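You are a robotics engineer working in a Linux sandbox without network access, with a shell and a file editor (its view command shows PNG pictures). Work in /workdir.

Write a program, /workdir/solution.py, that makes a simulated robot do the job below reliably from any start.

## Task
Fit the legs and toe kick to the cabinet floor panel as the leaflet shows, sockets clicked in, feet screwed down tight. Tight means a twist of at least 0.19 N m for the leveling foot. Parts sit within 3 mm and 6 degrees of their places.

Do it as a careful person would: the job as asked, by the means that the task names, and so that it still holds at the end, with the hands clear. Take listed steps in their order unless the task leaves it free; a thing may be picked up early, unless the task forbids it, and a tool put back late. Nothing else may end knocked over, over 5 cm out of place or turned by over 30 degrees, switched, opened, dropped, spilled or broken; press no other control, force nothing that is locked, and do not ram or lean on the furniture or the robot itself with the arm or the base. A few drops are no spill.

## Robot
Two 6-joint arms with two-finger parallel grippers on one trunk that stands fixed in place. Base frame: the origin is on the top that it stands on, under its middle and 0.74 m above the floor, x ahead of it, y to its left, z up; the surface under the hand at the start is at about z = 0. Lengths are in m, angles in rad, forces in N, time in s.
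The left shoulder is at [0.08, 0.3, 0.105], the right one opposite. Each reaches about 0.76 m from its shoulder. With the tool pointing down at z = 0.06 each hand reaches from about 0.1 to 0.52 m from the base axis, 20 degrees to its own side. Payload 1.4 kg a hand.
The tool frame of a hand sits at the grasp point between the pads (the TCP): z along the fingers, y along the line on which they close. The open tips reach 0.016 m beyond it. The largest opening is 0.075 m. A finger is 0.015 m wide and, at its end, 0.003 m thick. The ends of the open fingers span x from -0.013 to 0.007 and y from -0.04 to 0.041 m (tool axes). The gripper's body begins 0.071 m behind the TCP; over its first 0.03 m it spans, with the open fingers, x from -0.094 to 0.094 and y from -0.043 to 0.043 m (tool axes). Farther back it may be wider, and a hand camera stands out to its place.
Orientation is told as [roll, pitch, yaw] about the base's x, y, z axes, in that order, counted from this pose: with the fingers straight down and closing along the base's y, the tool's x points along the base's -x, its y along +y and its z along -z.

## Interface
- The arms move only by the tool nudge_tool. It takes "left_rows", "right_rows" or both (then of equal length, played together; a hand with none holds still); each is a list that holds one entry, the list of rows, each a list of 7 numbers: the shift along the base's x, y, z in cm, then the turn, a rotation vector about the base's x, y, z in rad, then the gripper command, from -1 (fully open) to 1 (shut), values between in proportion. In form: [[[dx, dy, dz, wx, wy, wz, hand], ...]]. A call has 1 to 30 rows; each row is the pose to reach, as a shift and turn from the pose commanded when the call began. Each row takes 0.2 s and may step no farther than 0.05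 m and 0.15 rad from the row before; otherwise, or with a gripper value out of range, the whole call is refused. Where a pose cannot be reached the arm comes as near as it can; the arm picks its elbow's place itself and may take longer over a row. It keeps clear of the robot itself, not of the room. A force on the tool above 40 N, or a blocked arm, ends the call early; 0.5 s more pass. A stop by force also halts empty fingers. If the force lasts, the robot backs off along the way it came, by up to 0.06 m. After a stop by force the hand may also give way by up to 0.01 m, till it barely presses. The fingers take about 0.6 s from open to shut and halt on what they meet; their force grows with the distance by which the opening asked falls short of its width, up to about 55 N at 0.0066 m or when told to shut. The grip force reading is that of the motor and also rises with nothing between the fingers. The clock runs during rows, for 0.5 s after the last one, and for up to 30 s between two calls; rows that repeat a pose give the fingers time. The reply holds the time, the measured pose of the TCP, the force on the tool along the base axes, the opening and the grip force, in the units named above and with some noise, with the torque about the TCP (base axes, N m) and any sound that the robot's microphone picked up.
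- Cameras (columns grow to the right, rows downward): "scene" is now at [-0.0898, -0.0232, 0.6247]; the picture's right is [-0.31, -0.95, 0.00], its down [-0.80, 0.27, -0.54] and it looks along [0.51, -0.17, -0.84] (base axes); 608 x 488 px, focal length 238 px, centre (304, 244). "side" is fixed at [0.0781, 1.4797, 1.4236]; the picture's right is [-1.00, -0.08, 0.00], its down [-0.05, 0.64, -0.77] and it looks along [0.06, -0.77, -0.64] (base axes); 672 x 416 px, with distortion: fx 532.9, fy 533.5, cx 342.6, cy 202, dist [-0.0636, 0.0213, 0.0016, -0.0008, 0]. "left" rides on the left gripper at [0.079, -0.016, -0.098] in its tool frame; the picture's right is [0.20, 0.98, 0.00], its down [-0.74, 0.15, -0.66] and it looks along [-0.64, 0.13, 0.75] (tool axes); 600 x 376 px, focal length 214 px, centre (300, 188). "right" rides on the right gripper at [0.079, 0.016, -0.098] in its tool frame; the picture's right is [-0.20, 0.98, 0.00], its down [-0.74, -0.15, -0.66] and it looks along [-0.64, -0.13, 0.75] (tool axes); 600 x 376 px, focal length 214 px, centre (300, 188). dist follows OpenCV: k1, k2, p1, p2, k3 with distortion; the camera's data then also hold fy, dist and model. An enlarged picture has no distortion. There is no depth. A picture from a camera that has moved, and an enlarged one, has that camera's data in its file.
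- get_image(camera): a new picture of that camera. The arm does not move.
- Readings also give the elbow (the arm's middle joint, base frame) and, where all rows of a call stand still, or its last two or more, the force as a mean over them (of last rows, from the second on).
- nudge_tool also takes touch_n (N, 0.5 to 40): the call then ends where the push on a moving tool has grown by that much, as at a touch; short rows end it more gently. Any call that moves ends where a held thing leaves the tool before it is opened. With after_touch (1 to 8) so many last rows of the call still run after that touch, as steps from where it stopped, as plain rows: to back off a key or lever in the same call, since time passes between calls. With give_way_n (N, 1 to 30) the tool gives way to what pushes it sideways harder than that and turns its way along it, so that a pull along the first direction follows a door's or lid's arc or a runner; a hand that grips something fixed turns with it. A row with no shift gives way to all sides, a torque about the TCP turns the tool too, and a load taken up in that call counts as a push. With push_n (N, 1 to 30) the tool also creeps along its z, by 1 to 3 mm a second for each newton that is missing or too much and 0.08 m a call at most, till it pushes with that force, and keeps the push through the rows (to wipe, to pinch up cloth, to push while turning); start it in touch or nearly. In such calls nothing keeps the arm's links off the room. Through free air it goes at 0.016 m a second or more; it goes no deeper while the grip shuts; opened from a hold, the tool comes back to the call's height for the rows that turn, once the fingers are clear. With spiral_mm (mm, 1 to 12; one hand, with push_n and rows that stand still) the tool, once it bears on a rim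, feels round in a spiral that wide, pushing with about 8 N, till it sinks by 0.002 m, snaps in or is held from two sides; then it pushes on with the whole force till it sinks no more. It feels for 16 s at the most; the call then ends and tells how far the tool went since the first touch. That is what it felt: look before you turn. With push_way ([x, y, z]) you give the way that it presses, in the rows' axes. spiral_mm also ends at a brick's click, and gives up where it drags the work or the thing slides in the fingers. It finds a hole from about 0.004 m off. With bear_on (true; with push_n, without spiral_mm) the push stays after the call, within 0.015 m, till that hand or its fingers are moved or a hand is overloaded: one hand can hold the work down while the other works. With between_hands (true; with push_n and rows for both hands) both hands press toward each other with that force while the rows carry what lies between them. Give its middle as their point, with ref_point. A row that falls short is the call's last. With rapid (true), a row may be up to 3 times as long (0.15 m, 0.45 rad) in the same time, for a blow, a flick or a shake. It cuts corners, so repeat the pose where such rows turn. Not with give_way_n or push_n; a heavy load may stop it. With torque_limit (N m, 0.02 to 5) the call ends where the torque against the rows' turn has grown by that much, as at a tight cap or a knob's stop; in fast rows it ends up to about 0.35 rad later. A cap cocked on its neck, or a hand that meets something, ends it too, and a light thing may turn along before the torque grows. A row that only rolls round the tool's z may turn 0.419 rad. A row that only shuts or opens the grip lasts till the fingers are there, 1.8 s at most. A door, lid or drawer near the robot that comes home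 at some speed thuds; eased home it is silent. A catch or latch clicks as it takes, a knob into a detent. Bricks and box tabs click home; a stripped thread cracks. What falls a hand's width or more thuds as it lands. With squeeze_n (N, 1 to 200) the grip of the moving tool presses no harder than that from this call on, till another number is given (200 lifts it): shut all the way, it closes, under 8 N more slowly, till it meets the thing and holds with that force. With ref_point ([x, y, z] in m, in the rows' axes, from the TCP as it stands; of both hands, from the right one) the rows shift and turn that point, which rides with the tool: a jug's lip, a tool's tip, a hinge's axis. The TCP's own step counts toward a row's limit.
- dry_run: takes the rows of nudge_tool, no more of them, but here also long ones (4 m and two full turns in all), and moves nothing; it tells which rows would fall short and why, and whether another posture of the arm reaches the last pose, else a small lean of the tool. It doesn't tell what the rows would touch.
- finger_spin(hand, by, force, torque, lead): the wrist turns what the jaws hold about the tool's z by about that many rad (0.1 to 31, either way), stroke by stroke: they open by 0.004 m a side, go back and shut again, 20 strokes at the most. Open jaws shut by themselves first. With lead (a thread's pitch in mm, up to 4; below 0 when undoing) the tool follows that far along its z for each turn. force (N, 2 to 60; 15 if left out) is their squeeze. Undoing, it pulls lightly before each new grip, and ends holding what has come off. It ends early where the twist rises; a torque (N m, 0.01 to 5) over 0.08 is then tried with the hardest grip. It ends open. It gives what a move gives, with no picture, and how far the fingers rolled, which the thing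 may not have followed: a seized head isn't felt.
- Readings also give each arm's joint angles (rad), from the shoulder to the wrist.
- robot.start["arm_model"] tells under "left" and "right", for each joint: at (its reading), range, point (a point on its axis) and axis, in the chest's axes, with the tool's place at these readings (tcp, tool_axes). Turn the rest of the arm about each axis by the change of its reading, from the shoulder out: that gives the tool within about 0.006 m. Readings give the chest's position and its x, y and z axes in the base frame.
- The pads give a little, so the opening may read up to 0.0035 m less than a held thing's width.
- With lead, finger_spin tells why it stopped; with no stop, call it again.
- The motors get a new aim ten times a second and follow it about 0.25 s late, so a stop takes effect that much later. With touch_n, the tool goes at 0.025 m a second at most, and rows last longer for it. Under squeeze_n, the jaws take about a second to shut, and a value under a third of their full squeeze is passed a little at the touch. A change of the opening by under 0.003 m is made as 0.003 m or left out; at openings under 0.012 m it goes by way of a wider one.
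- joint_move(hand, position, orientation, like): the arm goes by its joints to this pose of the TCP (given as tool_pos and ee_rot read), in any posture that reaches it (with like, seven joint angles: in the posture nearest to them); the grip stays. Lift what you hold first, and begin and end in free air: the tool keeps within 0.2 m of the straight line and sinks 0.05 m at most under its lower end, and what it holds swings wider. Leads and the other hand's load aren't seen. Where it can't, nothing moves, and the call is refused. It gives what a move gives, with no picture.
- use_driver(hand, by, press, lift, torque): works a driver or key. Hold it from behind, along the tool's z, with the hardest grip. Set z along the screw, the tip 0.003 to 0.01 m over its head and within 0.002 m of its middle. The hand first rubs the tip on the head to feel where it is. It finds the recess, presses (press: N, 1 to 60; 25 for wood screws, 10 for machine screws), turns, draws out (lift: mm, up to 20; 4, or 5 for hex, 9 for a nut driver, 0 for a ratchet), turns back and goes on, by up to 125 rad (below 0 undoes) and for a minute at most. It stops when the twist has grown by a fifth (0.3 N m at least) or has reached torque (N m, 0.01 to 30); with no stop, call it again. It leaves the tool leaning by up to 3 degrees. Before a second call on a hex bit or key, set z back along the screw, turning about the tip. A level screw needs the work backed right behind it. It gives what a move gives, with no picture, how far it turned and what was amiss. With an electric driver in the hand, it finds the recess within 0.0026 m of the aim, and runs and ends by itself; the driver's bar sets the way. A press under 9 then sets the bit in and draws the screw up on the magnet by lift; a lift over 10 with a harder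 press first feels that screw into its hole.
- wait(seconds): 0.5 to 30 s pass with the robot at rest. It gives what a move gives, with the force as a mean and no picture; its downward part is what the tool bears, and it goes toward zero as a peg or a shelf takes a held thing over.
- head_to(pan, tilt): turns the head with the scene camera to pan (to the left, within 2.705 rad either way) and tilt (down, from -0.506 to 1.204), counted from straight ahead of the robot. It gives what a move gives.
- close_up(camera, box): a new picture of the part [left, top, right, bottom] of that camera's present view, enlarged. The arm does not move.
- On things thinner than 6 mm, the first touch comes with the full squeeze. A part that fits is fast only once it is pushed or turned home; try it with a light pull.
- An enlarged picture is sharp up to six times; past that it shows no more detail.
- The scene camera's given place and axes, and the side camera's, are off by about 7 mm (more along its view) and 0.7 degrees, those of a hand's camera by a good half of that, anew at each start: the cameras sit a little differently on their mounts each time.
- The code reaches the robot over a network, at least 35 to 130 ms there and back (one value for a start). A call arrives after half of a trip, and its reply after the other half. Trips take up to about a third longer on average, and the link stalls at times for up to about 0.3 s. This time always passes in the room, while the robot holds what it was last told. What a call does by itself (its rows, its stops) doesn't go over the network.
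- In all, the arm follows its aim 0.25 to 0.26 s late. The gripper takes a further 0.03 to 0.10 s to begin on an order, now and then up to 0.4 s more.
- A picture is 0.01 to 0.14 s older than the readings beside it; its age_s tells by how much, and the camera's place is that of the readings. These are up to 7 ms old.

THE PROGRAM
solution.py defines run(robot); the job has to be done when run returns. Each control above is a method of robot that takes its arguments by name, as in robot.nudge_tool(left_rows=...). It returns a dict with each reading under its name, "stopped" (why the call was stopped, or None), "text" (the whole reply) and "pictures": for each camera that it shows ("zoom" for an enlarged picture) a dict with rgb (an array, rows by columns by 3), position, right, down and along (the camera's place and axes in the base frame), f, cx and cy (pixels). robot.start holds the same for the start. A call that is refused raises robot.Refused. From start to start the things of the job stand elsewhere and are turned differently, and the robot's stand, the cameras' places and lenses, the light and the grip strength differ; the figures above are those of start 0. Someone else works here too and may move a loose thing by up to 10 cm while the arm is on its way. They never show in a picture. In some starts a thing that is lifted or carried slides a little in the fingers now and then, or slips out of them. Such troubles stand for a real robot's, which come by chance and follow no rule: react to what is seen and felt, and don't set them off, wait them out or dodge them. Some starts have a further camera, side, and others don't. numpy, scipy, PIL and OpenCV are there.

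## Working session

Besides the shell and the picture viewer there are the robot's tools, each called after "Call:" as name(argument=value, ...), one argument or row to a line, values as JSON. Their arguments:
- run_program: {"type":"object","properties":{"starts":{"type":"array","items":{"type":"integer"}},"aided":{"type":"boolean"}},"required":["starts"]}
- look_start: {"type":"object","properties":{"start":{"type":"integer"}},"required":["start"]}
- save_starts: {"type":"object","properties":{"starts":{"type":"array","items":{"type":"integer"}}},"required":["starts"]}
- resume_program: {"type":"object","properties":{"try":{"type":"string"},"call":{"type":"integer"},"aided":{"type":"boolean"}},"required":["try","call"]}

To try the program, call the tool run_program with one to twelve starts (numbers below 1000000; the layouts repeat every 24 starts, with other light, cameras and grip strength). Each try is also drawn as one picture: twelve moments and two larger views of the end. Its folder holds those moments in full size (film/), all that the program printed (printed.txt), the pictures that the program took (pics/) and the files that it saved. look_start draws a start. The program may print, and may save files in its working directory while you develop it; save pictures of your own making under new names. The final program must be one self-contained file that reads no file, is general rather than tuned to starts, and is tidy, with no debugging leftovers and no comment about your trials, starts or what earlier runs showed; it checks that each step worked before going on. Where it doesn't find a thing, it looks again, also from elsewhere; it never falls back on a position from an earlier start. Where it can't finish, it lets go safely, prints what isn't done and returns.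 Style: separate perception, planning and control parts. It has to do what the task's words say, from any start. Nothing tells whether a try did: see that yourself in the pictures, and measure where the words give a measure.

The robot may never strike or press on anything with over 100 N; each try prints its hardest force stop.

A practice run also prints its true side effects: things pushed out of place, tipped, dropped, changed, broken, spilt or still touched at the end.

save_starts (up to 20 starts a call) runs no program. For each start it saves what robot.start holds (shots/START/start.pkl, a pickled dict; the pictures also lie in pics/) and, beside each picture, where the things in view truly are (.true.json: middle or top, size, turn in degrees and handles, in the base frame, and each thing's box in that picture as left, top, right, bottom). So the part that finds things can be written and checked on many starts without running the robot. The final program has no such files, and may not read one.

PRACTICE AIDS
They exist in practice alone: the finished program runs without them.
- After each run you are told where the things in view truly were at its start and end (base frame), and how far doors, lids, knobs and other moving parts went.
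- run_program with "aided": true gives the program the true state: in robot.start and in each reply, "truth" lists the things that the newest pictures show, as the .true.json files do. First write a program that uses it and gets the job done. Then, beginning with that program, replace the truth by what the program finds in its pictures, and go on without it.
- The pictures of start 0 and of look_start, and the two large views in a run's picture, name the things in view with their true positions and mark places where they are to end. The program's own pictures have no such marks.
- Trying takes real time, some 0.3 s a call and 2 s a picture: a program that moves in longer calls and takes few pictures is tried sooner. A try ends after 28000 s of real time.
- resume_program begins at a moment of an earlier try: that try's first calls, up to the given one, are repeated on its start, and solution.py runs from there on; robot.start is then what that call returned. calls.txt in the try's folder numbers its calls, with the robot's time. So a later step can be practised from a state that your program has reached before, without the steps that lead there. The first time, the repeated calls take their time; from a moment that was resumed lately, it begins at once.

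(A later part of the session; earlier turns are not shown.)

Call:
run_program(
  starts=[252,253,254,255,256,257,258,259,260,261,262,299],
)

```text
start 252: the program ran to its end; ended at 1436 s after 844 calls; force stops 0; side effects: none; picture: runs/104_start252/film.png
truly, at the start (base frame, m): leg post middle [0.21, -0.425, 0.057], turned -90.0 degrees; leg post middle [0.28, -0.425, 0.057], turned -90.0 degrees; leg post middle [0.35, -0.425, 0.057], turned -90.0 degrees; leg post middle [0.42, -0.425, 0.057], turned -90.0 degrees; kick board clip middle [0.431, 0.172, 0.015], turned -79.0 degrees; kick board clip middle [0.443, 0.277, 0.015], turned -79.0 degrees; toe kick board middle [0.365, 0.08, 0.042], turned 0.0 degrees; leg socket middle [0.12, 0.057, 0.019], turned -62.0 degrees; leg socket middle [0.137, 0.198, 0.019], turned -45.0 degrees; leveling foot middle [0.18, -0.631, 0.02], turned -122.0 degrees; leg socket middle [0.277, 0.166, 0.019], turned -79.0 degrees; leveling foot middle [0.342, -0.517, 0.02], turned -83.0 degrees; leg socket middle [0.298, 0.267, 0.019], turned -32.0 degrees; leveling foot middle [0.224, -0.508, 0.02], turned -76.0 degrees; screw box middle [0.359, -0.89, 0.298], turned -88.0 degrees
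truly, at the end (base frame, m): leg post middle [0.224, -0.306, 0.075], turned 30.0 degrees; leg post middle [0.224, -0.036, 0.075], turned 28.0 degrees; leg post middle [0.354, -0.305, 0.075], turned -92.0 degrees; leg post middle [0.354, -0.036, 0.075], turned -27.0 degrees; kick board clip middle [0.369, -0.305, 0.038], turned -90.0 degrees; kick board clip middle [0.369, -0.036, 0.038], turned -90.0 degrees; toe kick board middle [0.399, -0.172, 0.062], turned 90.0 degrees; leg socket middle [0.224, -0.035, 0.027], turned -91.0 degrees; leveling foot middle [0.225, -0.306, 0.124], turned 136.0 degrees; leg socket middle [0.224, -0.306, 0.027], turned 91.0 degrees; leveling foot middle [0.225, -0.036, 0.124], turned -55.0 degrees; leg socket middle [0.354, -0.305, 0.027], turned -150.0 degrees; leveling foot middle [0.354, -0.305, 0.124], turned -125.0 degrees; leg socket middle [0.354, -0.035, 0.027], turned -91.0 degrees; leveling foot middle [0.355, -0.036, 0.124], turned 41.0 degrees; cabinet floor panel middle [0.299, -0.17, 0.009], turned -90.0 degrees
Setback: the kick board clip is not where it was
All parts are fitted and the feet are tight.

start 253: the program ran to its end; ended at 1449 s after 886 calls; force stops 0; side effects: none; picture: runs/104_start253/film.png
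truly, at the start (base frame, m): leg post middle [0.16, -0.475, 0.057], turned -90.0 degrees; leg post middle [0.23, -0.475, 0.057], turned -90.0 degrees; leg post middle [0.3, -0.475, 0.057], turned -90.0 degrees; leg post middle [0.37, -0.475, 0.057], turned -90.0 degrees; kick board clip middle [0.455, 0.108, 0.015], turned -90.0 degrees; kick board clip middle [0.309, 0.221, 0.015], turned -114.0 degrees; toe kick board middle [0.315, 0.03, 0.042], turned 0.0 degrees; leg socket middle [0.135, 0.103, 0.019], turned -75.0 degrees; leveling foot middle [0.063, -0.488, 0.02], turned -101.0 degrees; leg socket middle [0.032, 0.125, 0.019], turned -95.0 degrees; leveling foot middle [0.126, -0.616, 0.02], turned -91.0 degrees; leg socket middle [0.253, 0.101, 0.019], turned -86.0 degrees; leveling foot middle [0.294, -0.568, 0.02], turned -92.0 degrees; leg socket middle [0.137, 0.193, 0.019], turned -55.0 degrees; leveling foot middle [0.29, -0.666, 0.02], turned -72.0 degrees; cabinet base leaflet middle [0.56, -0.306, 0.133], turned -94.0 degrees
truly, at the end (base frame, m): leg post middle [0.175, -0.355, 0.075], turned -33.0 degrees; leg post middle [0.175, -0.085, 0.075], turned 28.0 degrees; leg post middle [0.305, -0.355, 0.075], turned -89.0 degrees; leg post middle [0.305, -0.085, 0.075], turned -27.0 degrees; kick board clip middle [0.32, -0.355, 0.038], turned -90.0 degrees; kick board clip middle [0.32, -0.084, 0.038], turned -90.0 degrees; toe kick board middle [0.35, -0.219, 0.062], turned 90.0 degrees; leg socket middle [0.305, -0.085, 0.027], turned -91.0 degrees; leveling foot middle [0.175, -0.355, 0.124], turned 10.0 degrees; leg socket middle [0.175, -0.085, 0.027], turned -90.0 degrees; leveling foot middle [0.175, -0.085, 0.124], turned -13.0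 degrees; leg socket middle [0.305, -0.355, 0.027], turned -150.0 degrees; leveling foot middle [0.305, -0.085, 0.124], turned 41.0 degrees; leg socket middle [0.175, -0.355, 0.027], turned 30.0 degrees; leveling foot middle [0.305, -0.355, 0.124], turned -57.0 degrees; cabinet floor panel middle [0.25, -0.22, 0.009], turned -90.0 degrees
Setback: the toe kick board doesn't sit in its place
All parts are fitted and the feet are tight.

start 254: the program ran to its end; ended at 1467 s after 869 calls; force stops 0; side effects: none; picture: runs/104_start254/film.png
truly, at the start (base frame, m): leg post middle [0.21, -0.425, 0.057], turned -90.0 degrees; leg post middle [0.28, -0.425, 0.057], turned -90.0 degrees; leg post middle [0.35, -0.425, 0.057], turned -90.0 degrees; leg post middle [0.42, -0.425, 0.057], turned -90.0 degrees; kick board clip middle [0.422, 0.165, 0.015], turned -64.0 degrees; kick board clip middle [0.453, 0.268, 0.015], turned -117.0 degrees; toe kick board middle [0.365, 0.08, 0.042], turned 0.0 degrees; leg socket middle [0.116, 0.038, 0.019], turned -128.0 degrees; leveling foot middle [0.197, -0.497, 0.02], turned -94.0 degrees; leg socket middle [0.175, 0.164, 0.019], turned -82.0 degrees; leveling foot middle [0.206, -0.611, 0.02], turned -104.0 degrees; leg socket middle [0.294, 0.154, 0.019], turned -79.0 degrees; leveling foot middle [0.4, -0.548, 0.02], turned -96.0 degrees; leg socket middle [0.302, 0.283, 0.019], turned -74.0 degrees; leveling foot middle [0.31, -0.568, 0.02], turned -78.0 degrees; screw box middle [0.358, -0.891, 0.238], turned -86.0 degrees
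truly, at the end (base frame, m): leg post middle [0.225, -0.305, 0.075], turned -33.0 degrees; leg post middle [0.225, -0.035, 0.075], turned 28.0 degrees; leg post middle [0.354, -0.305, 0.075], turned -28.0 degrees; leg post middle [0.355, -0.035, 0.075], turned -29.0 degrees; kick board clip middle [0.369, -0.305, 0.038], turned -90.0 degrees; kick board clip middle [0.369, -0.035, 0.038], turned -90.0 degrees; toe kick board middle [0.4, -0.171, 0.062], turned 90.0 degrees; leg socket middle [0.224, -0.305, 0.027], turned -31.0 degrees; leveling foot middle [0.225, -0.305, 0.124], turned 22.0 degrees; leg socket middle [0.354, -0.305, 0.027], turned 148.0 degrees; leveling foot middle [0.225, -0.035, 0.124], turned -44.0 degrees; leg socket middle [0.225, -0.035, 0.027], turned -150.0 degrees; leveling foot middle [0.355, -0.035, 0.124], turned 30.0 degrees; leg socket middle [0.355, -0.035, 0.027], turned -89.0 degrees; leveling foot middle [0.355, -0.305, 0.124], turned -93.0 degrees; cabinet floor panel middle [0.3, -0.17, 0.009], turned -90.0 degrees
All parts are fitted and the feet are tight.

start 255: the program ran to its end; ended at 1439 s after 878 calls; force stops 0; side effects: none; picture: runs/104_start255/film.png
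truly, at the start (base frame, m): leg post middle [0.21, -0.425, 0.057], turned -90.0 degrees; leg post middle [0.28, -0.425, 0.057], turned -90.0 degrees; leg post middle [0.35, -0.425, 0.057], turned -90.0 degrees; leg post middle [0.42, -0.425, 0.057], turned -90.0 degrees; kick board clip middle [0.462, 0.178, 0.015], turned -89.0 degrees; kick board clip middle [0.475, 0.248, 0.015], turned -92.0 degrees; toe kick board middle [0.365, 0.08, 0.042], turned 0.0 degrees; leg socket middle [0.156, 0.151, 0.019], turned -108.0 degrees; leveling foot middle [0.112, -0.494, 0.02], turned -96.0 degrees; leg socket middle [0.193, 0.245, 0.019], turned -103.0 degrees; leveling foot middle [0.155, -0.598, 0.02], turned -43.0 degrees; leg socket middle [0.276, 0.163, 0.019], turned -68.0 degrees; leveling foot middle [0.253, -0.517, 0.02], turned -92.0 degrees; leg socket middle [0.281, 0.275, 0.019], turned -92.0 degrees; leveling foot middle [0.374, -0.569, 0.02], turned -76.0 degrees
truly, at the end (base frame, m): leg post middle [0.226, -0.306, 0.075], turned -43.0 degrees; leg post middle [0.226, -0.035, 0.075], turned -32.0 degrees; leg post middle [0.356, -0.305, 0.075], turned -29.0 degrees; leg post middle [0.356, -0.035, 0.075], turned -27.0 degrees; kick board clip middle [0.37, -0.305, 0.038], turned -90.0 degrees; kick board clip middle [0.371, -0.035, 0.038], turned -90.0 degrees; toe kick board middle [0.401, -0.171, 0.062], turned 90.0 degrees; leg socket middle [0.225, -0.305, 0.027], turned 141.0 degrees; leveling foot middle [0.226, -0.306, 0.125], turned 23.0 degrees; leg socket middle [0.226, -0.035, 0.027], turned -150.0 degrees; leveling foot middle [0.226, -0.035, 0.124], turned 21.0 degrees; leg socket middle [0.355, -0.305, 0.027], turned -151.0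 degrees; leveling foot middle [0.356, -0.035, 0.124], turned 45.0 degrees; leg socket middle [0.356, -0.035, 0.027], turned -151.0 degrees; leveling foot middle [0.356, -0.305, 0.124], turned -80.0 degrees; cabinet floor panel middle [0.301, -0.17, 0.009], turned -90.0 degrees
All parts are fitted and the feet are tight.

start 256: the program ran to its end; ended at 1898 s after 1092 calls; force stops 0; side effects: none; picture: runs/104_start256/film.png
truly, at the start (base frame, m): leg post middle [0.16, -0.475, 0.057], turned -90.0 degrees; leg post middle [0.23, -0.475, 0.057], turned -90.0 degrees; leg post middle [0.3, -0.475, 0.057], turned -90.0 degrees; leg post middle [0.37, -0.475, 0.057], turned -90.0 degrees; kick board clip middle [0.363, 0.116, 0.015], turned -63.0 degrees; kick board clip middle [0.305, 0.253, 0.015], turned -99.0 degrees; toe kick board middle [0.315, 0.03, 0.042], turned 0.0 degrees; leg socket middle [0.141, 0.096, 0.019], turned -102.0 degrees; leveling foot middle [0.139, -0.574, 0.02], turned -91.0 degrees; leg socket middle [0.037, 0.129, 0.019], turned -78.0 degrees; leveling foot middle [0.027, -0.514, 0.02], turned -108.0 degrees; leg socket middle [0.226, 0.106, 0.019], turned -69.0 degrees; leveling foot middle [0.276, -0.562, 0.02], turned -80.0 degrees; leg socket middle [0.196, 0.195, 0.019], turned -36.0 degrees; leveling foot middle [0.335, -0.666, 0.02], turned -59.0 degrees; cabinet base leaflet middle [0.554, -0.342, 0.133], turned -86.0 degrees
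truly, at the end (base frame, m): leg post middle [0.173, -0.355, 0.075], turned -93.0 degrees; leg post middle [0.175, -0.085, 0.075], turned 28.0 degrees; leg post middle [0.304, -0.085, 0.075], turned -33.0 degrees; leg post middle [0.303, -0.355, 0.075], turned -87.0 degrees; kick board clip middle [0.318, -0.355, 0.038], turned -90.0 degrees; kick board clip middle [0.319, -0.085, 0.038], turned -90.0 degrees; toe kick board middle [0.349, -0.22, 0.062], turned 90.0 degrees; leg socket middle [0.174, -0.084, 0.027], turned -91.0 degrees; leveling foot middle [0.175, -0.085, 0.124], turned 17.0 degrees; leg socket middle [0.173, -0.354, 0.027], turned -151.0 degrees; leveling foot middle [0.173, -0.355, 0.124], turned -16.0 degrees; leg socket middle [0.303, -0.355, 0.027], turned -91.0 degrees; leveling foot middle [0.305, -0.085, 0.124], turned 81.0 degrees; leg socket middle [0.304, -0.085, 0.027], turned -91.0 degrees; leveling foot middle [0.303, -0.355, 0.124], turned -39.0 degrees; cabinet floor panel middle [0.249, -0.22, 0.009], turned -90.0 degrees
Setback: stopped in row 4 (right hand): the held thing left the tool; the commanded pose is now the
Setback: the toe kick board can't be found
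Setback: no free path
Setback: the toe kick board doesn't sit in its place
All parts are fitted and the feet are tight.

start 257: the program ran to its end; ended at 1455 s after 887 calls; force stops 0; side effects: none; picture: runs/104_start257/film.png
truly, at the start (base frame, m): leg post middle [0.21, -0.425, 0.057], turned -90.0 degrees; leg post middle [0.28, -0.425, 0.057], turned -90.0 degrees; leg post middle [0.35, -0.425, 0.057], turned -90.0 degrees; leg post middle [0.42, -0.425, 0.057], turned -90.0 degrees; kick board clip middle [0.395, 0.156, 0.015], turned -97.0 degrees; kick board clip middle [0.392, 0.267, 0.015], turned -59.0 degrees; toe kick board middle [0.358, 0.081, 0.042], turned 0.0 degrees; leg socket middle [0.103, 0.127, 0.019], turned -85.0 degrees; leveling foot middle [0.092, -0.483, 0.02], turned -65.0 degrees; leg socket middle [0.159, 0.225, 0.019], turned -58.0 degrees; leveling foot middle [0.205, -0.631, 0.02], turned -114.0 degrees; leg socket middle [0.293, 0.163, 0.019], turned -74.0 degrees; leveling foot middle [0.3, -0.506, 0.02], turned -72.0 degrees; leg socket middle [0.263, 0.275, 0.019], turned -44.0 degrees; leveling foot middle [0.334, -0.632, 0.02], turned -37.0 degrees; screw box middle [0.358, -0.891, 0.238], turned -86.0 degrees
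truly, at the end (base frame, m): leg post middle [0.225, -0.305, 0.075], turned -36.0 degrees; leg post middle [0.225, -0.035, 0.075], turned 27.0 degrees; leg post middle [0.355, -0.305, 0.075], turned -88.0 degrees; leg post middle [0.355, -0.035, 0.075], turned -26.0 degrees; kick board clip middle [0.369, -0.305, 0.038], turned -90.0 degrees; kick board clip middle [0.369, -0.035, 0.038], turned -90.0 degrees; toe kick board middle [0.4, -0.17, 0.062], turned 90.0 degrees; leg socket middle [0.355, -0.305, 0.027], turned 88.0 degrees; leveling foot middle [0.225, -0.304, 0.124], turned 69.0 degrees; leg socket middle [0.225, -0.035, 0.027], turned 88.0 degrees; leveling foot middle [0.225, -0.035, 0.124], turned -40.0 degrees; leg socket middle [0.355, -0.035, 0.027], turned -30.0 degrees; leveling foot middle [0.355, -0.035, 0.124], turned 45.0 degrees; leg socket middle [0.224, -0.305, 0.027], turned -92.0 degrees; leveling foot middle [0.355, -0.305, 0.124], turned -32.0 degrees; cabinet floor panel middle [0.3, -0.17, 0.009], turned -90.0 degrees
Setback: the leg socket is not where it was
All parts are fitted and the feet are tight.

start 258: the program ran to its end; ended at 1611 s after 987 calls; force stops 0; side effects: none; picture: runs/104_start258/film.png
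truly, at the start (base frame, m): leg post middle [0.16, -0.475, 0.057], turned -90.0 degrees; leg post middle [0.23, -0.475, 0.057], turned -90.0 degrees; leg post middle [0.3, -0.475, 0.057], turned -90.0 degrees; leg post middle [0.37, -0.475, 0.057], turned -90.0 degrees; kick board clip middle [0.358, 0.113, 0.015], turned -115.0 degrees; kick board clip middle [0.411, 0.21, 0.015], turned -103.0 degrees; toe kick board middle [0.315, 0.03, 0.042], turned 0.0 degrees; leg socket middle [0.147, 0.112, 0.019], turned -76.0 degrees; leveling foot middle [0.103, -0.56, 0.02], turned -127.0 degrees; leg socket middle [0.053, 0.12, 0.019], turned -115.0 degrees; leveling foot middle [0.147, -0.65, 0.02], turned -85.0 degrees; leg socket middle [0.248, 0.111, 0.019], turned -66.0 degrees; leveling foot middle [0.344, -0.592, 0.02], turned -68.0 degrees; leg socket middle [0.243, 0.192, 0.019], turned -82.0 degrees; leveling foot middle [0.221, -0.677, 0.02], turned -84.0 degrees; cabinet base leaflet middle [0.551, -0.255, 0.133], turned -95.0 degrees
truly, at the end (base frame, m): leg post middle [0.175, -0.355, 0.075], turned -152.0 degrees; leg post middle [0.175, -0.085, 0.075], turned 26.0 degrees; leg post middle [0.305, -0.355, 0.075], turned -88.0 degrees; leg post middle [0.305, -0.085, 0.075], turned -26.0 degrees; kick board clip middle [0.32, -0.355, 0.038], turned -90.0 degrees; kick board clip middle [0.32, -0.085, 0.038], turned -90.0 degrees; toe kick board middle [0.35, -0.22, 0.062], turned 90.0 degrees; leg socket middle [0.305, -0.085, 0.027], turned -90.0 degrees; leveling foot middle [0.175, -0.355, 0.124], turned 10.0 degrees; leg socket middle [0.175, -0.355, 0.027], turned -91.0 degrees; leveling foot middle [0.175, -0.085, 0.124], turned 5.0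 degrees; leg socket middle [0.305, -0.355, 0.027], turned -91.0 degrees; leveling foot middle [0.305, -0.085, 0.124], turned 70.0 degrees; leg socket middle [0.175, -0.085, 0.027], turned -151.0 degrees; leveling foot middle [0.305, -0.355, 0.124], turned -72.0 degrees; cabinet floor panel middle [0.25, -0.22, 0.009], turned -90.0 degrees
Setback: the kick board clip doesn't sit in its place
Setback: the toe kick board doesn't sit in its place
Setback: the toe kick board doesn't sit in its place
Setback: the toe kick board doesn't sit in its place
Setback: the toe kick board doesn't sit in its place
All parts are fitted and the feet are tight.

start 259: the program ran to its end; ended at 1450 s after 891 calls; force stops 0; side effects: none; picture: runs/104_start259/film.png
truly, at the start (base frame, m): leg post middle [0.21, -0.425, 0.057], turned -90.0 degrees; leg post middle [0.28, -0.425, 0.057], turned -90.0 degrees; leg post middle [0.35, -0.425, 0.057], turned -90.0 degrees; leg post middle [0.42, -0.425, 0.057], turned -90.0 degrees; kick board clip middle [0.383, 0.165, 0.015], turned -85.0 degrees; kick board clip middle [0.512, 0.181, 0.015], turned -62.0 degrees; toe kick board middle [0.365, 0.08, 0.042], turned 0.0 degrees; leg socket middle [0.113, 0.142, 0.019], turned -79.0 degrees; leveling foot middle [0.129, -0.51, 0.02], turned -110.0 degrees; leg socket middle [0.159, 0.227, 0.019], turned -53.0 degrees; leveling foot middle [0.17, -0.633, 0.02], turned -88.0 degrees; leg socket middle [0.292, 0.165, 0.019], turned -68.0 degrees; leveling foot middle [0.321, -0.508, 0.02], turned -81.0 degrees; leg socket middle [0.256, 0.298, 0.019], turned -45.0 degrees; leveling foot middle [0.245, -0.632, 0.02], turned -96.0 degrees; screw box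 middle [0.359, -0.89, 0.298], turned -88.0 degrees
truly, at the end (base frame, m): leg post middle [0.226, -0.305, 0.075], turned -39.0 degrees; leg post middle [0.224, -0.036, 0.075], turned -33.0 degrees; leg post middle [0.356, -0.305, 0.075], turned -92.0 degrees; leg post middle [0.355, -0.035, 0.075], turned -26.0 degrees; kick board clip middle [0.37, -0.035, 0.038], turned -90.0 degrees; kick board clip middle [0.37, -0.305, 0.038], turned -90.0 degrees; toe kick board middle [0.4, -0.17, 0.062], turned 90.0 degrees; leg socket middle [0.356, -0.305, 0.027], turned 90.0 degrees; leveling foot middle [0.226, -0.305, 0.124], turned 20.0 degrees; leg socket middle [0.226, -0.305, 0.027], turned -95.0 degrees; leveling foot middle [0.224, -0.036, 0.124], turned -27.0 degrees; leg socket middle [0.225, -0.035, 0.027], turned -91.0 degrees; leveling foot middle [0.355, -0.035, 0.124], turned 32.0 degrees; leg socket middle [0.355, -0.035, 0.027], turned -150.0 degrees; leveling foot middle [0.356, -0.305, 0.124], turned -107.0 degrees; cabinet floor panel middle [0.3, -0.17, 0.009], turned -90.0 degrees
Setback: the leg socket is not where it was
All parts are fitted and the feet are tight.

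start 260: the program ran to its end; ended at 1486 s after 937 calls; force stops 0; side effects: none; picture: runs/104_start260/film.png
truly, at the start (base frame, m): leg post middle [0.16, -0.475, 0.057], turned -90.0 degrees; leg post middle [0.23, -0.475, 0.057], turned -90.0 degrees; leg post middle [0.3, -0.475, 0.057], turned -90.0 degrees; leg post middle [0.37, -0.475, 0.057], turned -90.0 degrees; kick board clip middle [0.37, 0.11, 0.015], turned -72.0 degrees; kick board clip middle [0.4, 0.235, 0.015], turned -104.0 degrees; toe kick board middle [0.315, 0.03, 0.042], turned 0.0 degrees; leg socket middle [0.032, 0.094, 0.019], turned -111.0 degrees; leveling foot middle [0.125, -0.563, 0.02], turned -98.0 degrees; leg socket middle [0.15, 0.24, 0.019], turned -77.0 degrees; leveling foot middle [0.041, -0.634, 0.02], turned -103.0 degrees; leg socket middle [0.236, 0.106, 0.019], turned -74.0 degrees; leveling foot middle [0.348, -0.583, 0.02], turned -77.0 degrees; leg socket middle [0.147, 0.126, 0.019], turned -48.0 degrees; leveling foot middle [0.233, -0.651, 0.02], turned -33.0 degrees; cabinet base leaflet middle [0.57, -0.233, 0.133], turned -92.0 degrees
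truly, at the end (base frame, m): leg post middle [0.174, -0.355, 0.075], turned -33.0 degrees; leg post middle [0.173, -0.085, 0.075], turned 23.0 degrees; leg post middle [0.304, -0.085, 0.075], turned -28.0 degrees; leg post middle [0.304, -0.355, 0.075], turned -26.0 degrees; kick board clip middle [0.318, -0.085, 0.038], turned -90.0 degrees; kick board clip middle [0.319, -0.354, 0.038], turned -90.0 degrees; toe kick board middle [0.349, -0.219, 0.062], turned 90.0 degrees; leg socket middle [0.173, -0.085, 0.027], turned -154.0 degrees; leveling foot middle [0.304, -0.085, 0.124], turned 44.0 degrees; leg socket middle [0.174, -0.355, 0.027], turned 29.0 degrees; leveling foot middle [0.174, -0.355, 0.124], turned 34.0 degrees; leg socket middle [0.304, -0.355, 0.027], turned -150.0 degrees; leveling foot middle [0.304, -0.355, 0.124], turned -89.0 degrees; leg socket middle [0.303, -0.085, 0.027], turned -92.0 degrees; leveling foot middle [0.173, -0.085, 0.124], turned 49.0 degrees; cabinet floor panel middle [0.249, -0.22, 0.009], turned -90.0 degrees
All parts are fitted and the feet are tight.

start 261: the program ran to its end; ended at 1463 s after 898 calls; force stops 0; side effects: none; picture: runs/104_start261/film.png
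truly, at the start (base frame, m): leg post middle [0.21, -0.425, 0.057], turned -90.0 degrees; leg post middle [0.28, -0.425, 0.057], turned -90.0 degrees; leg post middle [0.35, -0.425, 0.057], turned -90.0 degrees; leg post middle [0.42, -0.425, 0.057], turned -90.0 degrees; kick board clip middle [0.385, 0.166, 0.015], turned -123.0 degrees; kick board clip middle [0.386, 0.273, 0.015], turned -110.0 degrees; toe kick board middle [0.365, 0.08, 0.042], turned 0.0 degrees; leg socket middle [0.124, 0.049, 0.019], turned -74.0 degrees; leveling foot middle [0.121, -0.454, 0.02], turned -79.0 degrees; leg socket middle [0.174, 0.184, 0.019], turned -100.0 degrees; leveling foot middle [0.098, -0.595, 0.02], turned -83.0 degrees; leg socket middle [0.288, 0.16, 0.019], turned -79.0 degrees; leveling foot middle [0.389, -0.535, 0.02], turned -53.0 degrees; leg socket middle [0.289, 0.272, 0.019], turned -29.0 degrees; leveling foot middle [0.223, -0.539, 0.02], turned -43.0 degrees; screw box middle [0.358, -0.891, 0.238], turned -86.0 degrees
truly, at the end (base frame, m): leg post middle [0.224, -0.305, 0.075], turned -33.0 degrees; leg post middle [0.225, -0.035, 0.075], turned -34.0 degrees; leg post middle [0.355, -0.305, 0.075], turned -86.0 degrees; leg post middle [0.355, -0.035, 0.075], turned -27.0 degrees; kick board clip middle [0.369, -0.305, 0.038], turned -90.0 degrees; kick board clip middle [0.37, -0.036, 0.038], turned -90.0 degrees; toe kick board middle [0.4, -0.17, 0.062], turned 90.0 degrees; leg socket middle [0.354, -0.305, 0.027], turned -150.0 degrees; leveling foot middle [0.224, -0.305, 0.124], turned -60.0 degrees; leg socket middle [0.355, -0.035, 0.027], turned -151.0 degrees; leveling foot middle [0.225, -0.035, 0.124], turned -16.0 degrees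; leg socket middle [0.224, -0.305, 0.027], turned 151.0 degrees; leveling foot middle [0.355, -0.305, 0.124], turned -65.0 degrees; leg socket middle [0.225, -0.035, 0.027], turned -32.0 degrees; leveling foot middle [0.355, -0.035, 0.124], turned 90.0 degrees; cabinet floor panel middle [0.3, -0.17, 0.009], turned -90.0 degrees
Setback: stopped in row 4 (right hand): the held thing left the tool; the commanded pose is now the
All parts are fitted and the feet are tight.

start 262: the program ran to its end; ended at 1480 s after 907 calls; force stops 0; side effects: none; picture: runs/104_start262/film.png
truly, at the start (base frame, m): leg post middle [0.21, -0.425, 0.057], turned -90.0 degrees; leg post middle [0.28, -0.425, 0.057], turned -90.0 degrees; leg post middle [0.35, -0.425, 0.057], turned -90.0 degrees; leg post middle [0.42, -0.425, 0.057], turned -90.0 degrees; kick board clip middle [0.443, 0.16, 0.015], turned -68.0 degrees; kick board clip middle [0.402, 0.253, 0.015], turned -117.0 degrees; toe kick board middle [0.365, 0.08, 0.042], turned 0.0 degrees; leg socket middle [0.099, 0.079, 0.019], turned -68.0 degrees; leveling foot middle [0.141, -0.493, 0.02], turned -99.0 degrees; leg socket middle [0.158, 0.208, 0.019], turned -102.0 degrees; leveling foot middle [0.188, -0.616, 0.02], turned -72.0 degrees; leg socket middle [0.294, 0.158, 0.019], turned -85.0 degrees; leveling foot middle [0.292, -0.508, 0.02], turned -77.0 degrees; leg socket middle [0.264, 0.241, 0.019], turned -58.0 degrees; leveling foot middle [0.389, -0.548, 0.02], turned -57.0 degrees; screw box middle [0.358, -0.891, 0.238], turned -86.0 degrees
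truly, at the end (base frame, m): leg post middle [0.225, -0.305, 0.075], turned -34.0 degrees; leg post middle [0.225, -0.035, 0.075], turned -34.0 degrees; leg post middle [0.356, -0.305, 0.075], turned -95.0 degrees; leg post middle [0.355, -0.035, 0.075], turned -27.0 degrees; kick board clip middle [0.37, -0.305, 0.038], turned -90.0 degrees; kick board clip middle [0.37, -0.035, 0.038], turned -90.0 degrees; toe kick board middle [0.4, -0.169, 0.062], turned 90.0 degrees; leg socket middle [0.355, -0.035, 0.027], turned -90.0 degrees; leveling foot middle [0.225, -0.305, 0.124], turned 43.0 degrees; leg socket middle [0.225, -0.305, 0.027], turned -32.0 degrees; leveling foot middle [0.225, -0.035, 0.124], turned -26.0 degrees; leg socket middle [0.355, -0.305, 0.027], turned 147.0 degrees; leveling foot middle [0.356, -0.035, 0.124], turned 39.0 degrees; leg socket middle [0.225, -0.035, 0.027], turned -31.0 degrees; leveling foot middle [0.356, -0.305, 0.124], turned -82.0 degrees; cabinet floor panel middle [0.3, -0.17, 0.009], turned -90.0 degrees
All parts are fitted and the feet are tight.

start 299: the program ran to its end; ended at 1370 s after 847 calls; force stops 0; side effects: none; picture: runs/104_start299/film.png
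truly, at the start (base frame, m): leg post middle [0.21, -0.225, 0.057], turned -90.0 degrees; leg post middle [0.28, -0.225, 0.057], turned -90.0 degrees; leg post middle [0.35, -0.225, 0.057], turned -90.0 degrees; leg post middle [0.42, -0.225, 0.057], turned -90.0 degrees; kick board clip middle [0.356, 0.35, 0.015], turned -95.0 degrees; kick board clip middle [0.39, 0.475, 0.015], turned -87.0 degrees; toe kick board middle [0.365, 0.28, 0.042], turned 0.0 degrees; leg socket middle [0.183, 0.339, 0.019], turned -100.0 degrees; leveling foot middle [0.13, -0.222, 0.02], turned -91.0 degrees; leg socket middle [0.196, 0.488, 0.019], turned -44.0 degrees; leveling foot middle [0.206, -0.321, 0.02], turned -100.0 degrees; leg socket middle [0.27, 0.369, 0.019], turned -83.0 degrees; leveling foot middle [0.412, -0.33, 0.02], turned -113.0 degrees; leg socket middle [0.294, 0.469, 0.019], turned -59.0 degrees; cabinet floor panel middle [0.3, 0.03, 0.009], turned -90.0 degrees; cabinet base leaflet middle [0.595, -0.024, 0.133], turned -92.0 degrees
truly, at the end (base frame, m): leg post middle [0.354, 0.166, 0.075], turned -30.0 degrees; leg post middle [0.224, -0.104, 0.075], turned -32.0 degrees; leg post middle [0.354, -0.104, 0.075], turned -90.0 degrees; leg post middle [0.224, 0.165, 0.075], turned 27.0 degrees; kick board clip middle [0.368, -0.105, 0.038], turned -90.0 degrees; kick board clip middle [0.369, 0.166, 0.038], turned -90.0 degrees; toe kick board middle [0.399, 0.03, 0.062], turned -90.0 degrees; leg socket middle [0.224, -0.104, 0.027], turned 90.0 degrees; leveling foot middle [0.224, -0.104, 0.124], turned 5.0 degrees; leg socket middle [0.354, 0.165, 0.027], turned -90.0 degrees; leveling foot middle [0.224, 0.165, 0.124], turned -68.0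 degrees; leg socket middle [0.224, 0.166, 0.027], turned -91.0 degrees; leveling foot middle [0.354, -0.104, 0.124], turned -82.0 degrees; leg socket middle [0.354, -0.105, 0.027], turned 150.0 degrees; leveling foot middle [0.355, 0.166, 0.124], turned -32.0 degrees; screw box middle [0.358, -0.691, 0.238], turned -86.0 degrees
Setback: the kick board clip is not where it was
All parts are fitted and the feet are tight.
```

```bash
cd /workdir; cmp solution.py solution_final_104.py && echo "solution.py = build that was run"; ls runs/104_start256; head -c 600 runs/104_start256/calls.txt; echo; grep -n "left the tool" runs/104_start2{56,61}/calls.txt | cut -c1-260; tail -12 runs/104_start256/calls.txt | cut -c1-260; sed -n '/^class Thread/,$p' src/75_joints.py
```

```text
solution.py = build that was run
calls.txt
film
film.png
pics
printed.txt
solution.py
1 2.7 s nudge_tool
2 4.9 s nudge_tool
3 5.0 s get_image
4 9.0 s nudge_tool
5 13.0 s nudge_tool
6 13.1 s get_image
7 17.2 s nudge_tool
8 20.5 s nudge_tool
9 20.6 s get_image
10 24.0 s nudge_tool
11 27.6 s nudge_tool
12 27.7 s get_image
13 31.4 s nudge_tool
14 34.3 s nudge_tool
15 34.4 s get_image
16 37.4 s nudge_tool
17 41.4 s nudge_tool
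18 41.5 s get_image
19 45.7 s nudge_tool
20 48.3 s nudge_tool
21 48.4 s get_image
22 51.2 s nudge_tool
23 54.5 s nudge_tool
24 54.6 s get_image
25 63.8 s nudge_tool
26 63.9 s get_image
27 67.5 s nudge_tool
28 69.0 s nudge_tool
29 69.1 s get_image
30 74.7 s nudg
1081 1886.0 s nudge_tool
1082 1887.0 s nudge_tool
1083 1888.0 s nudge_tool
1084 1888.8 s nudge_tool
1085 1889.6 s nudge_tool
1086 1890.7 s nudge_tool
1087 1893.1 s nudge_tool
1088 1893.2 s get_image
1089 1894.4 s nudge_tool
1090 1895.2 s nudge_tool
1091 1897.1 s nudge_tool
1092 1898.1 s nudge_tool
class Thread:
    """Screws a foot down its stud stroke by stroke, in short steps near the end, till the wrist feels it tight."""

    TIGHT = 0.28
    GAP = 0.072

    def __init__(self, arm, foot, strokes):
        self.arm, self.foot, self.grip, self.sweep = arm, foot, strokes.grip, strokes.sweep
        self.running, self.strained = [0.12], 0.0

    @property
    def height(self):
        return self.foot.pose.value[2, 3] - (FLANGE_TOP + POST_SHOULDER)

    def tools(self, angles):
        """The tool's poses so far into a stroke."""
        upright = pose(self.arm.scene.panel.frame[:3, :3], self.foot.frame[:3, 3])
        return upright @ spin(-angles) @ self.grip

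    def turn(self, start, end):
        """Turns the gripped foot on, and returns by how much the twist exceeds that of a running thread."""
        angles = np.linspace(start, end, 1 + int(np.ceil((end - start) / 0.13)))[1:]
        self.arm.send(self.arm.pushing(raised(self.tools(angles), -angles * THREAD_PITCH / (2 * np.pi)), 2.0))
        excess = self.arm.twist - np.median(self.running)
        if excess < 0.1:
            self.running.append(self.arm.twist)
        self.strained = self.strained + end - start if excess > 0.7 * self.TIGHT else 0.0
        note("   turned", round(end, 2), "h %.1f" % (1e3 * self.height), self.arm.twist, round(excess, 2), self.arm.heard)  #DEV
        return excess

    def stroke(self):
        """Returns the angle that the foot was turned by, and whether it is tight."""
        far = self.height - self.sweep * THREAD_PITCH / (2 * np.pi) > 1.5 * MM
        angle, step = 0.0, self.sweep if far else 0.2
        while angle < self.sweep - 1e-6:
            start, angle = angle, min(self.sweep, angle + step)
            needed = self.TIGHT if self.strained else 1.3 * self.TIGHT  # one reading alone may be noise
            excess = self.turn(start, angle)
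            if excess > needed or self.strained > 0.5:
                return angle, True
            step = float(np.clip(self.TIGHT + 0.03 - excess, 0.06, 0.2))
        return angle, False

    def tighten(self):
        arm = self.arm
        for _ in range(int(45 / self.sweep)):
            arm.set_grip(1.0)
            if not arm.holds(FOOT):
                raise Setback("the fingers missed the foot")
            angle, tight = self.stroke()
            arm.send(arm.postures(self.tools(np.array([angle] * 2))), grip_command(self.GAP))
            self.foot.pose.value = raised(self.foot.pose.value, -angle * THREAD_PITCH / (2 * np.pi))
            self.foot.loosen(variances(0.2 * MM, 0.2 * MM, 0.7 * MM, 0, 0, 0))
            arm.scene.panel.loosen(JOLT)
            arm.send(arm.spaced(arm.postures(self.tools(np.linspace(angle, 0, 9))), 0.035))
            arm.look().track_all()
            note("   foot", tight, 1e3 * self.height)  #DEV
            if tight and self.height < 3 * MM:
                return
            if tight:
                raise Setback("the foot jams before it is down")
        raise Setback("the foot doesn't get tight")
```

View /workdir/runs/104_start256/film.png

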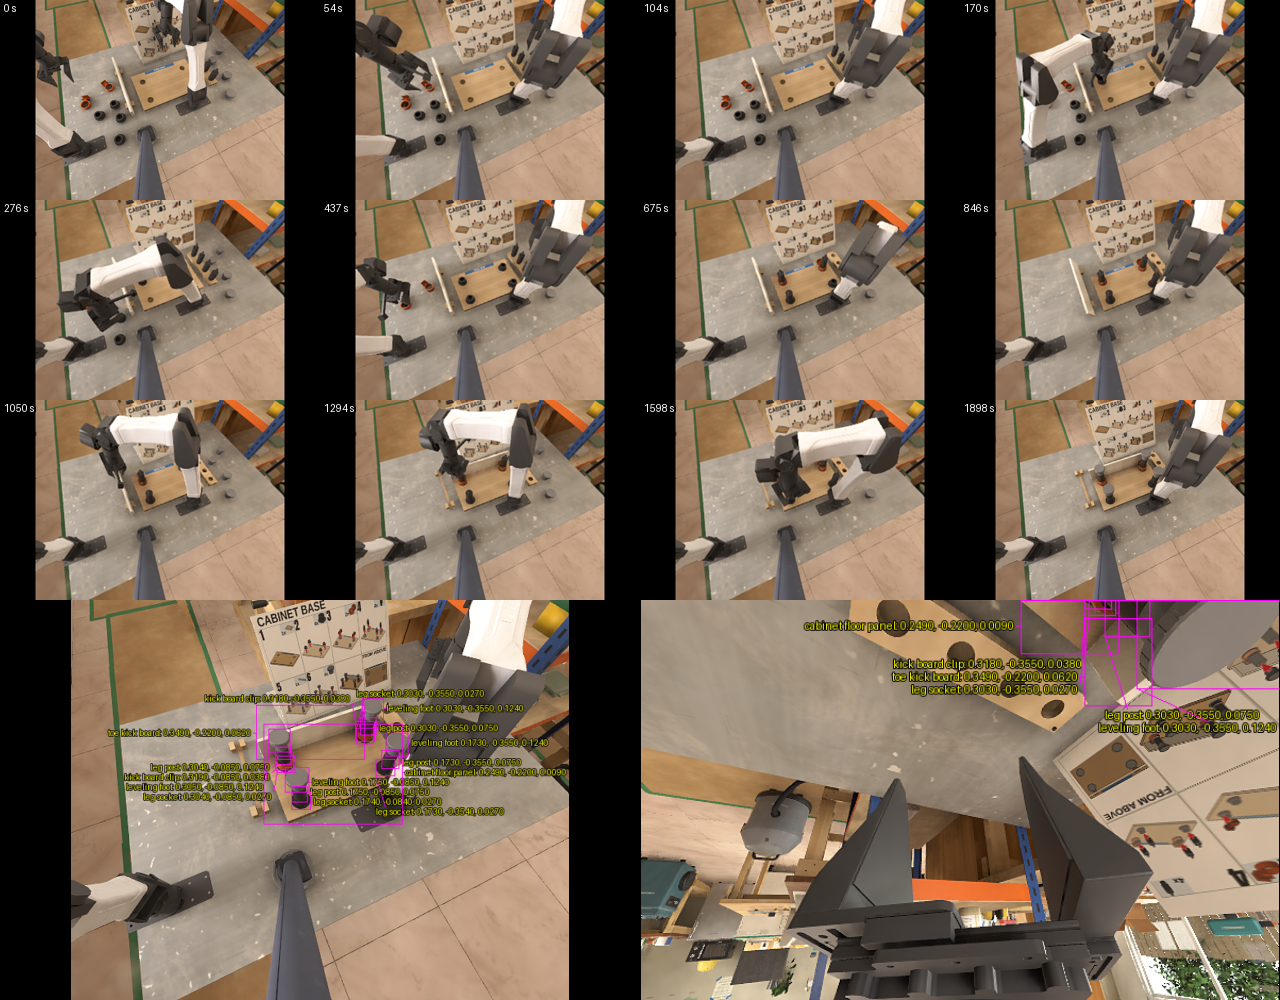

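View /workdir/runs/104_start258/film.png

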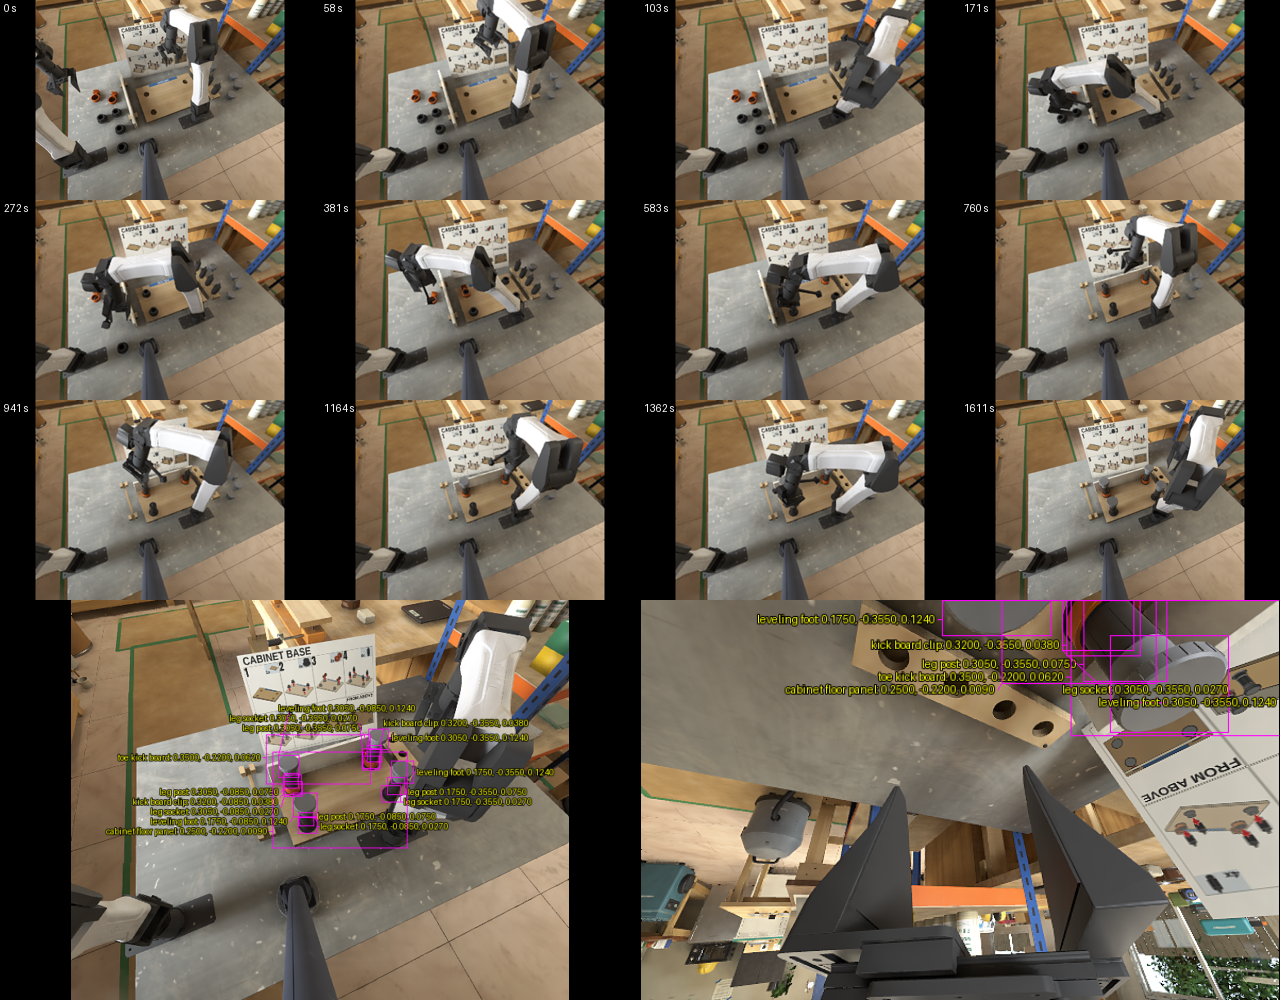

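View /workdir/runs/104_start261/film.png

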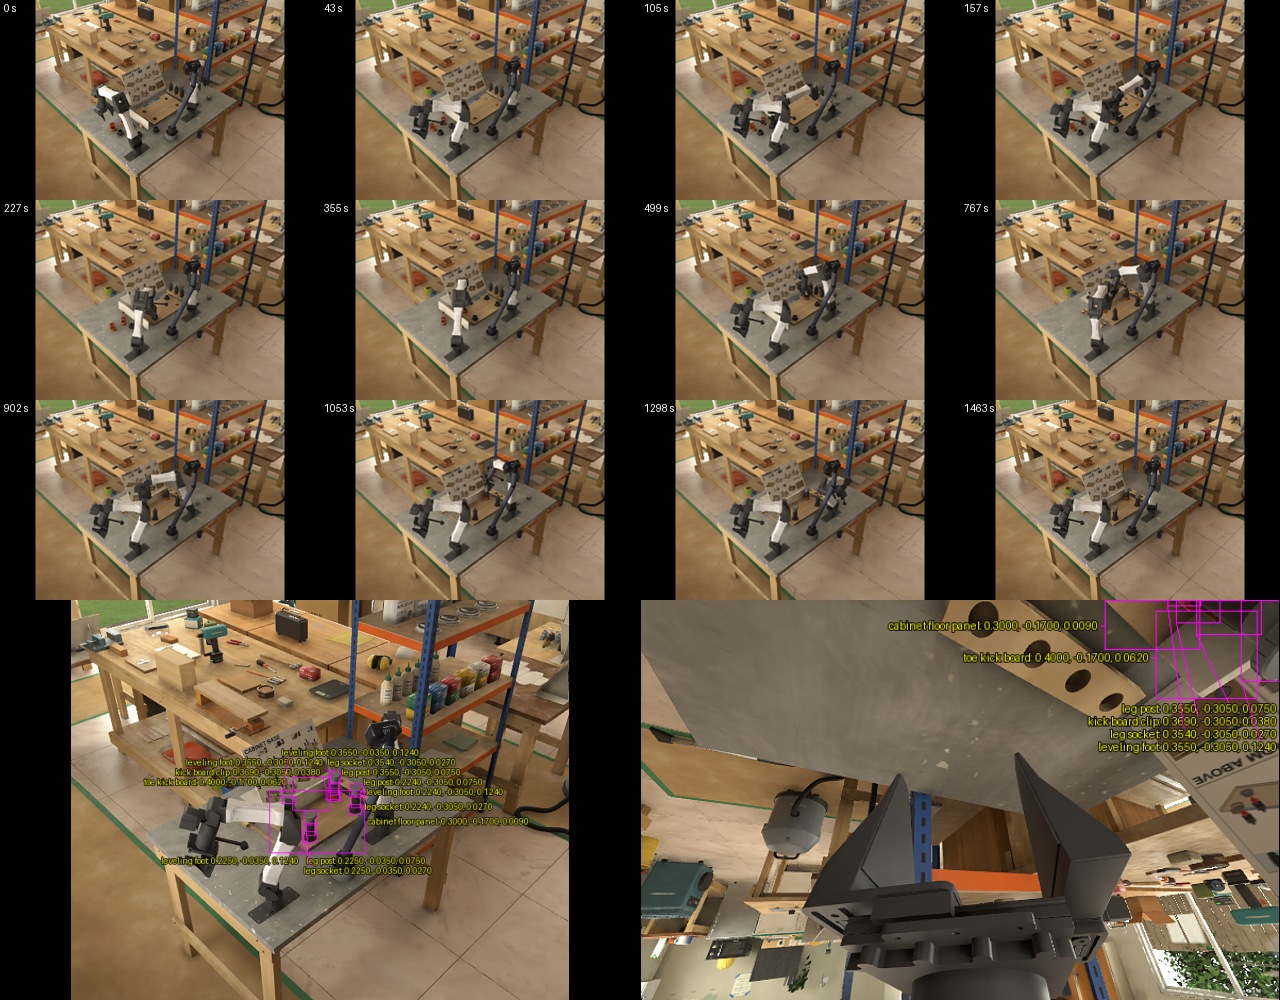

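```bash
cd /workdir; cat runs/104_start261/printed.txt; grep -viE "^[0-9]+ [0-9.]+ s (nudge_tool|get_image|close_up|dry_run)$" runs/104_start261/calls.txt | head; ls runs/104_start261/pics | wc -l; ls runs/104_start261/pics | head -5; for d in runs/104_start*; do cmp -s $d/solution.py solution.py && echo -n "same "; done; echo; grep -nE "#" solution.py | grep -v "=====" | cut -c1-150; grep -nE "^(import|from) " solution.py
```

```text
Setback: stopped in row 4 (right hand): the held thing left the tool; the commanded pose is now the
All parts are fitted and the feet are tight.
235 415.9 s joint_move
462
000_left.json
000_left.png
000_right.json
000_right.png
000_scene.json
same same same same same same same same same same same same 
39:# Geometry
229:# The parts, the fixtures and the gripper.  A part's origin is the middle of its underside.
233:HOLES = [(0.055, 0.135), (0.055, -0.135), (-0.075, 0.135), (-0.075, -0.135)]  # kick side first
236:FLANGE_TOP = PANEL_TOP + SOCKET_FLANGE_TOP - SOCKET_SPIGOT  # of a fitted socket, over the table
244:BOARD_PLAY = 15 * DEG  # how far the board can tip in its stands
296:    inset = 0.22 * MM  # its eased edges make it look a little smaller than it is
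347:RACK = Box(-0.1, 1, -1, -0.565, 0, 1)  # at the table's right-hand end; this and the bounds are told from the panel
354:FINGER_TINT = np.array([1.1, 1.0, 0.88])  # their grey in the workshop's warm light
356:                   (-0.05, -0.071, 0.024), (-0.071, -0.089, 0.024)]  # height, back edge, thickness
404:# Kinematics
483:# Perception: edge models in single pictures.  Poses here are in the camera's frame.
775:# Perception: one Kalman filter for the poses of all things and the errors of both arms
994:# Perception: the scene, and what one picture tells about it
1019:        self.site = shift(x=0.27)  # till the panel is found, the arms keep to the room round a place straight ahead
1166:                if thing.kind is PANEL:  # either it has moved, or the arm is not where it was reckoned to be
1417:# Planning: free space, paths and viewpoints
1422:SLIDE = 0.018  # how far a load may slide down in the fingers unnoticed
1605:# Planning: grips and hand-overs
1610:FACE_ON = LEANS > 15 * DEG  # with these the hand's camera looks along the axis of the part
1690:    costs += ((frame @ grips)[..., 2, 1] / (10 * DEG)) ** 2  # jaws that aren't level may graze it on the way down
1914:# Control: one arm
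2097:# Control: making the joints
2179:            if "snap" in arm.heard:  # it may have clicked in askew, so it is rocked flat
2248:            needed = self.TIGHT if self.strained else 1.3 * self.TIGHT  # one reading alone may be noise
2276:# The job
2333:    # ---- finding things
2470:    # ---- carrying
2532:        if thing.toppled:  # the jaws can square it only once it is off the table
2585:        if clip.on_edge and clip.frame[:3, 2] @ plan.run > 0:  # from close by it faces the other way
2599:    # ---- assembling
7:import contextlib
8:import functools
9:import itertools
10:import re
12:import cv2
13:import numpy as np
14:from scipy.sparse.csgraph import dijkstra
15:from scipy.spatial import ConvexHull
16:from scipy.spatial.transform import Rotation
```

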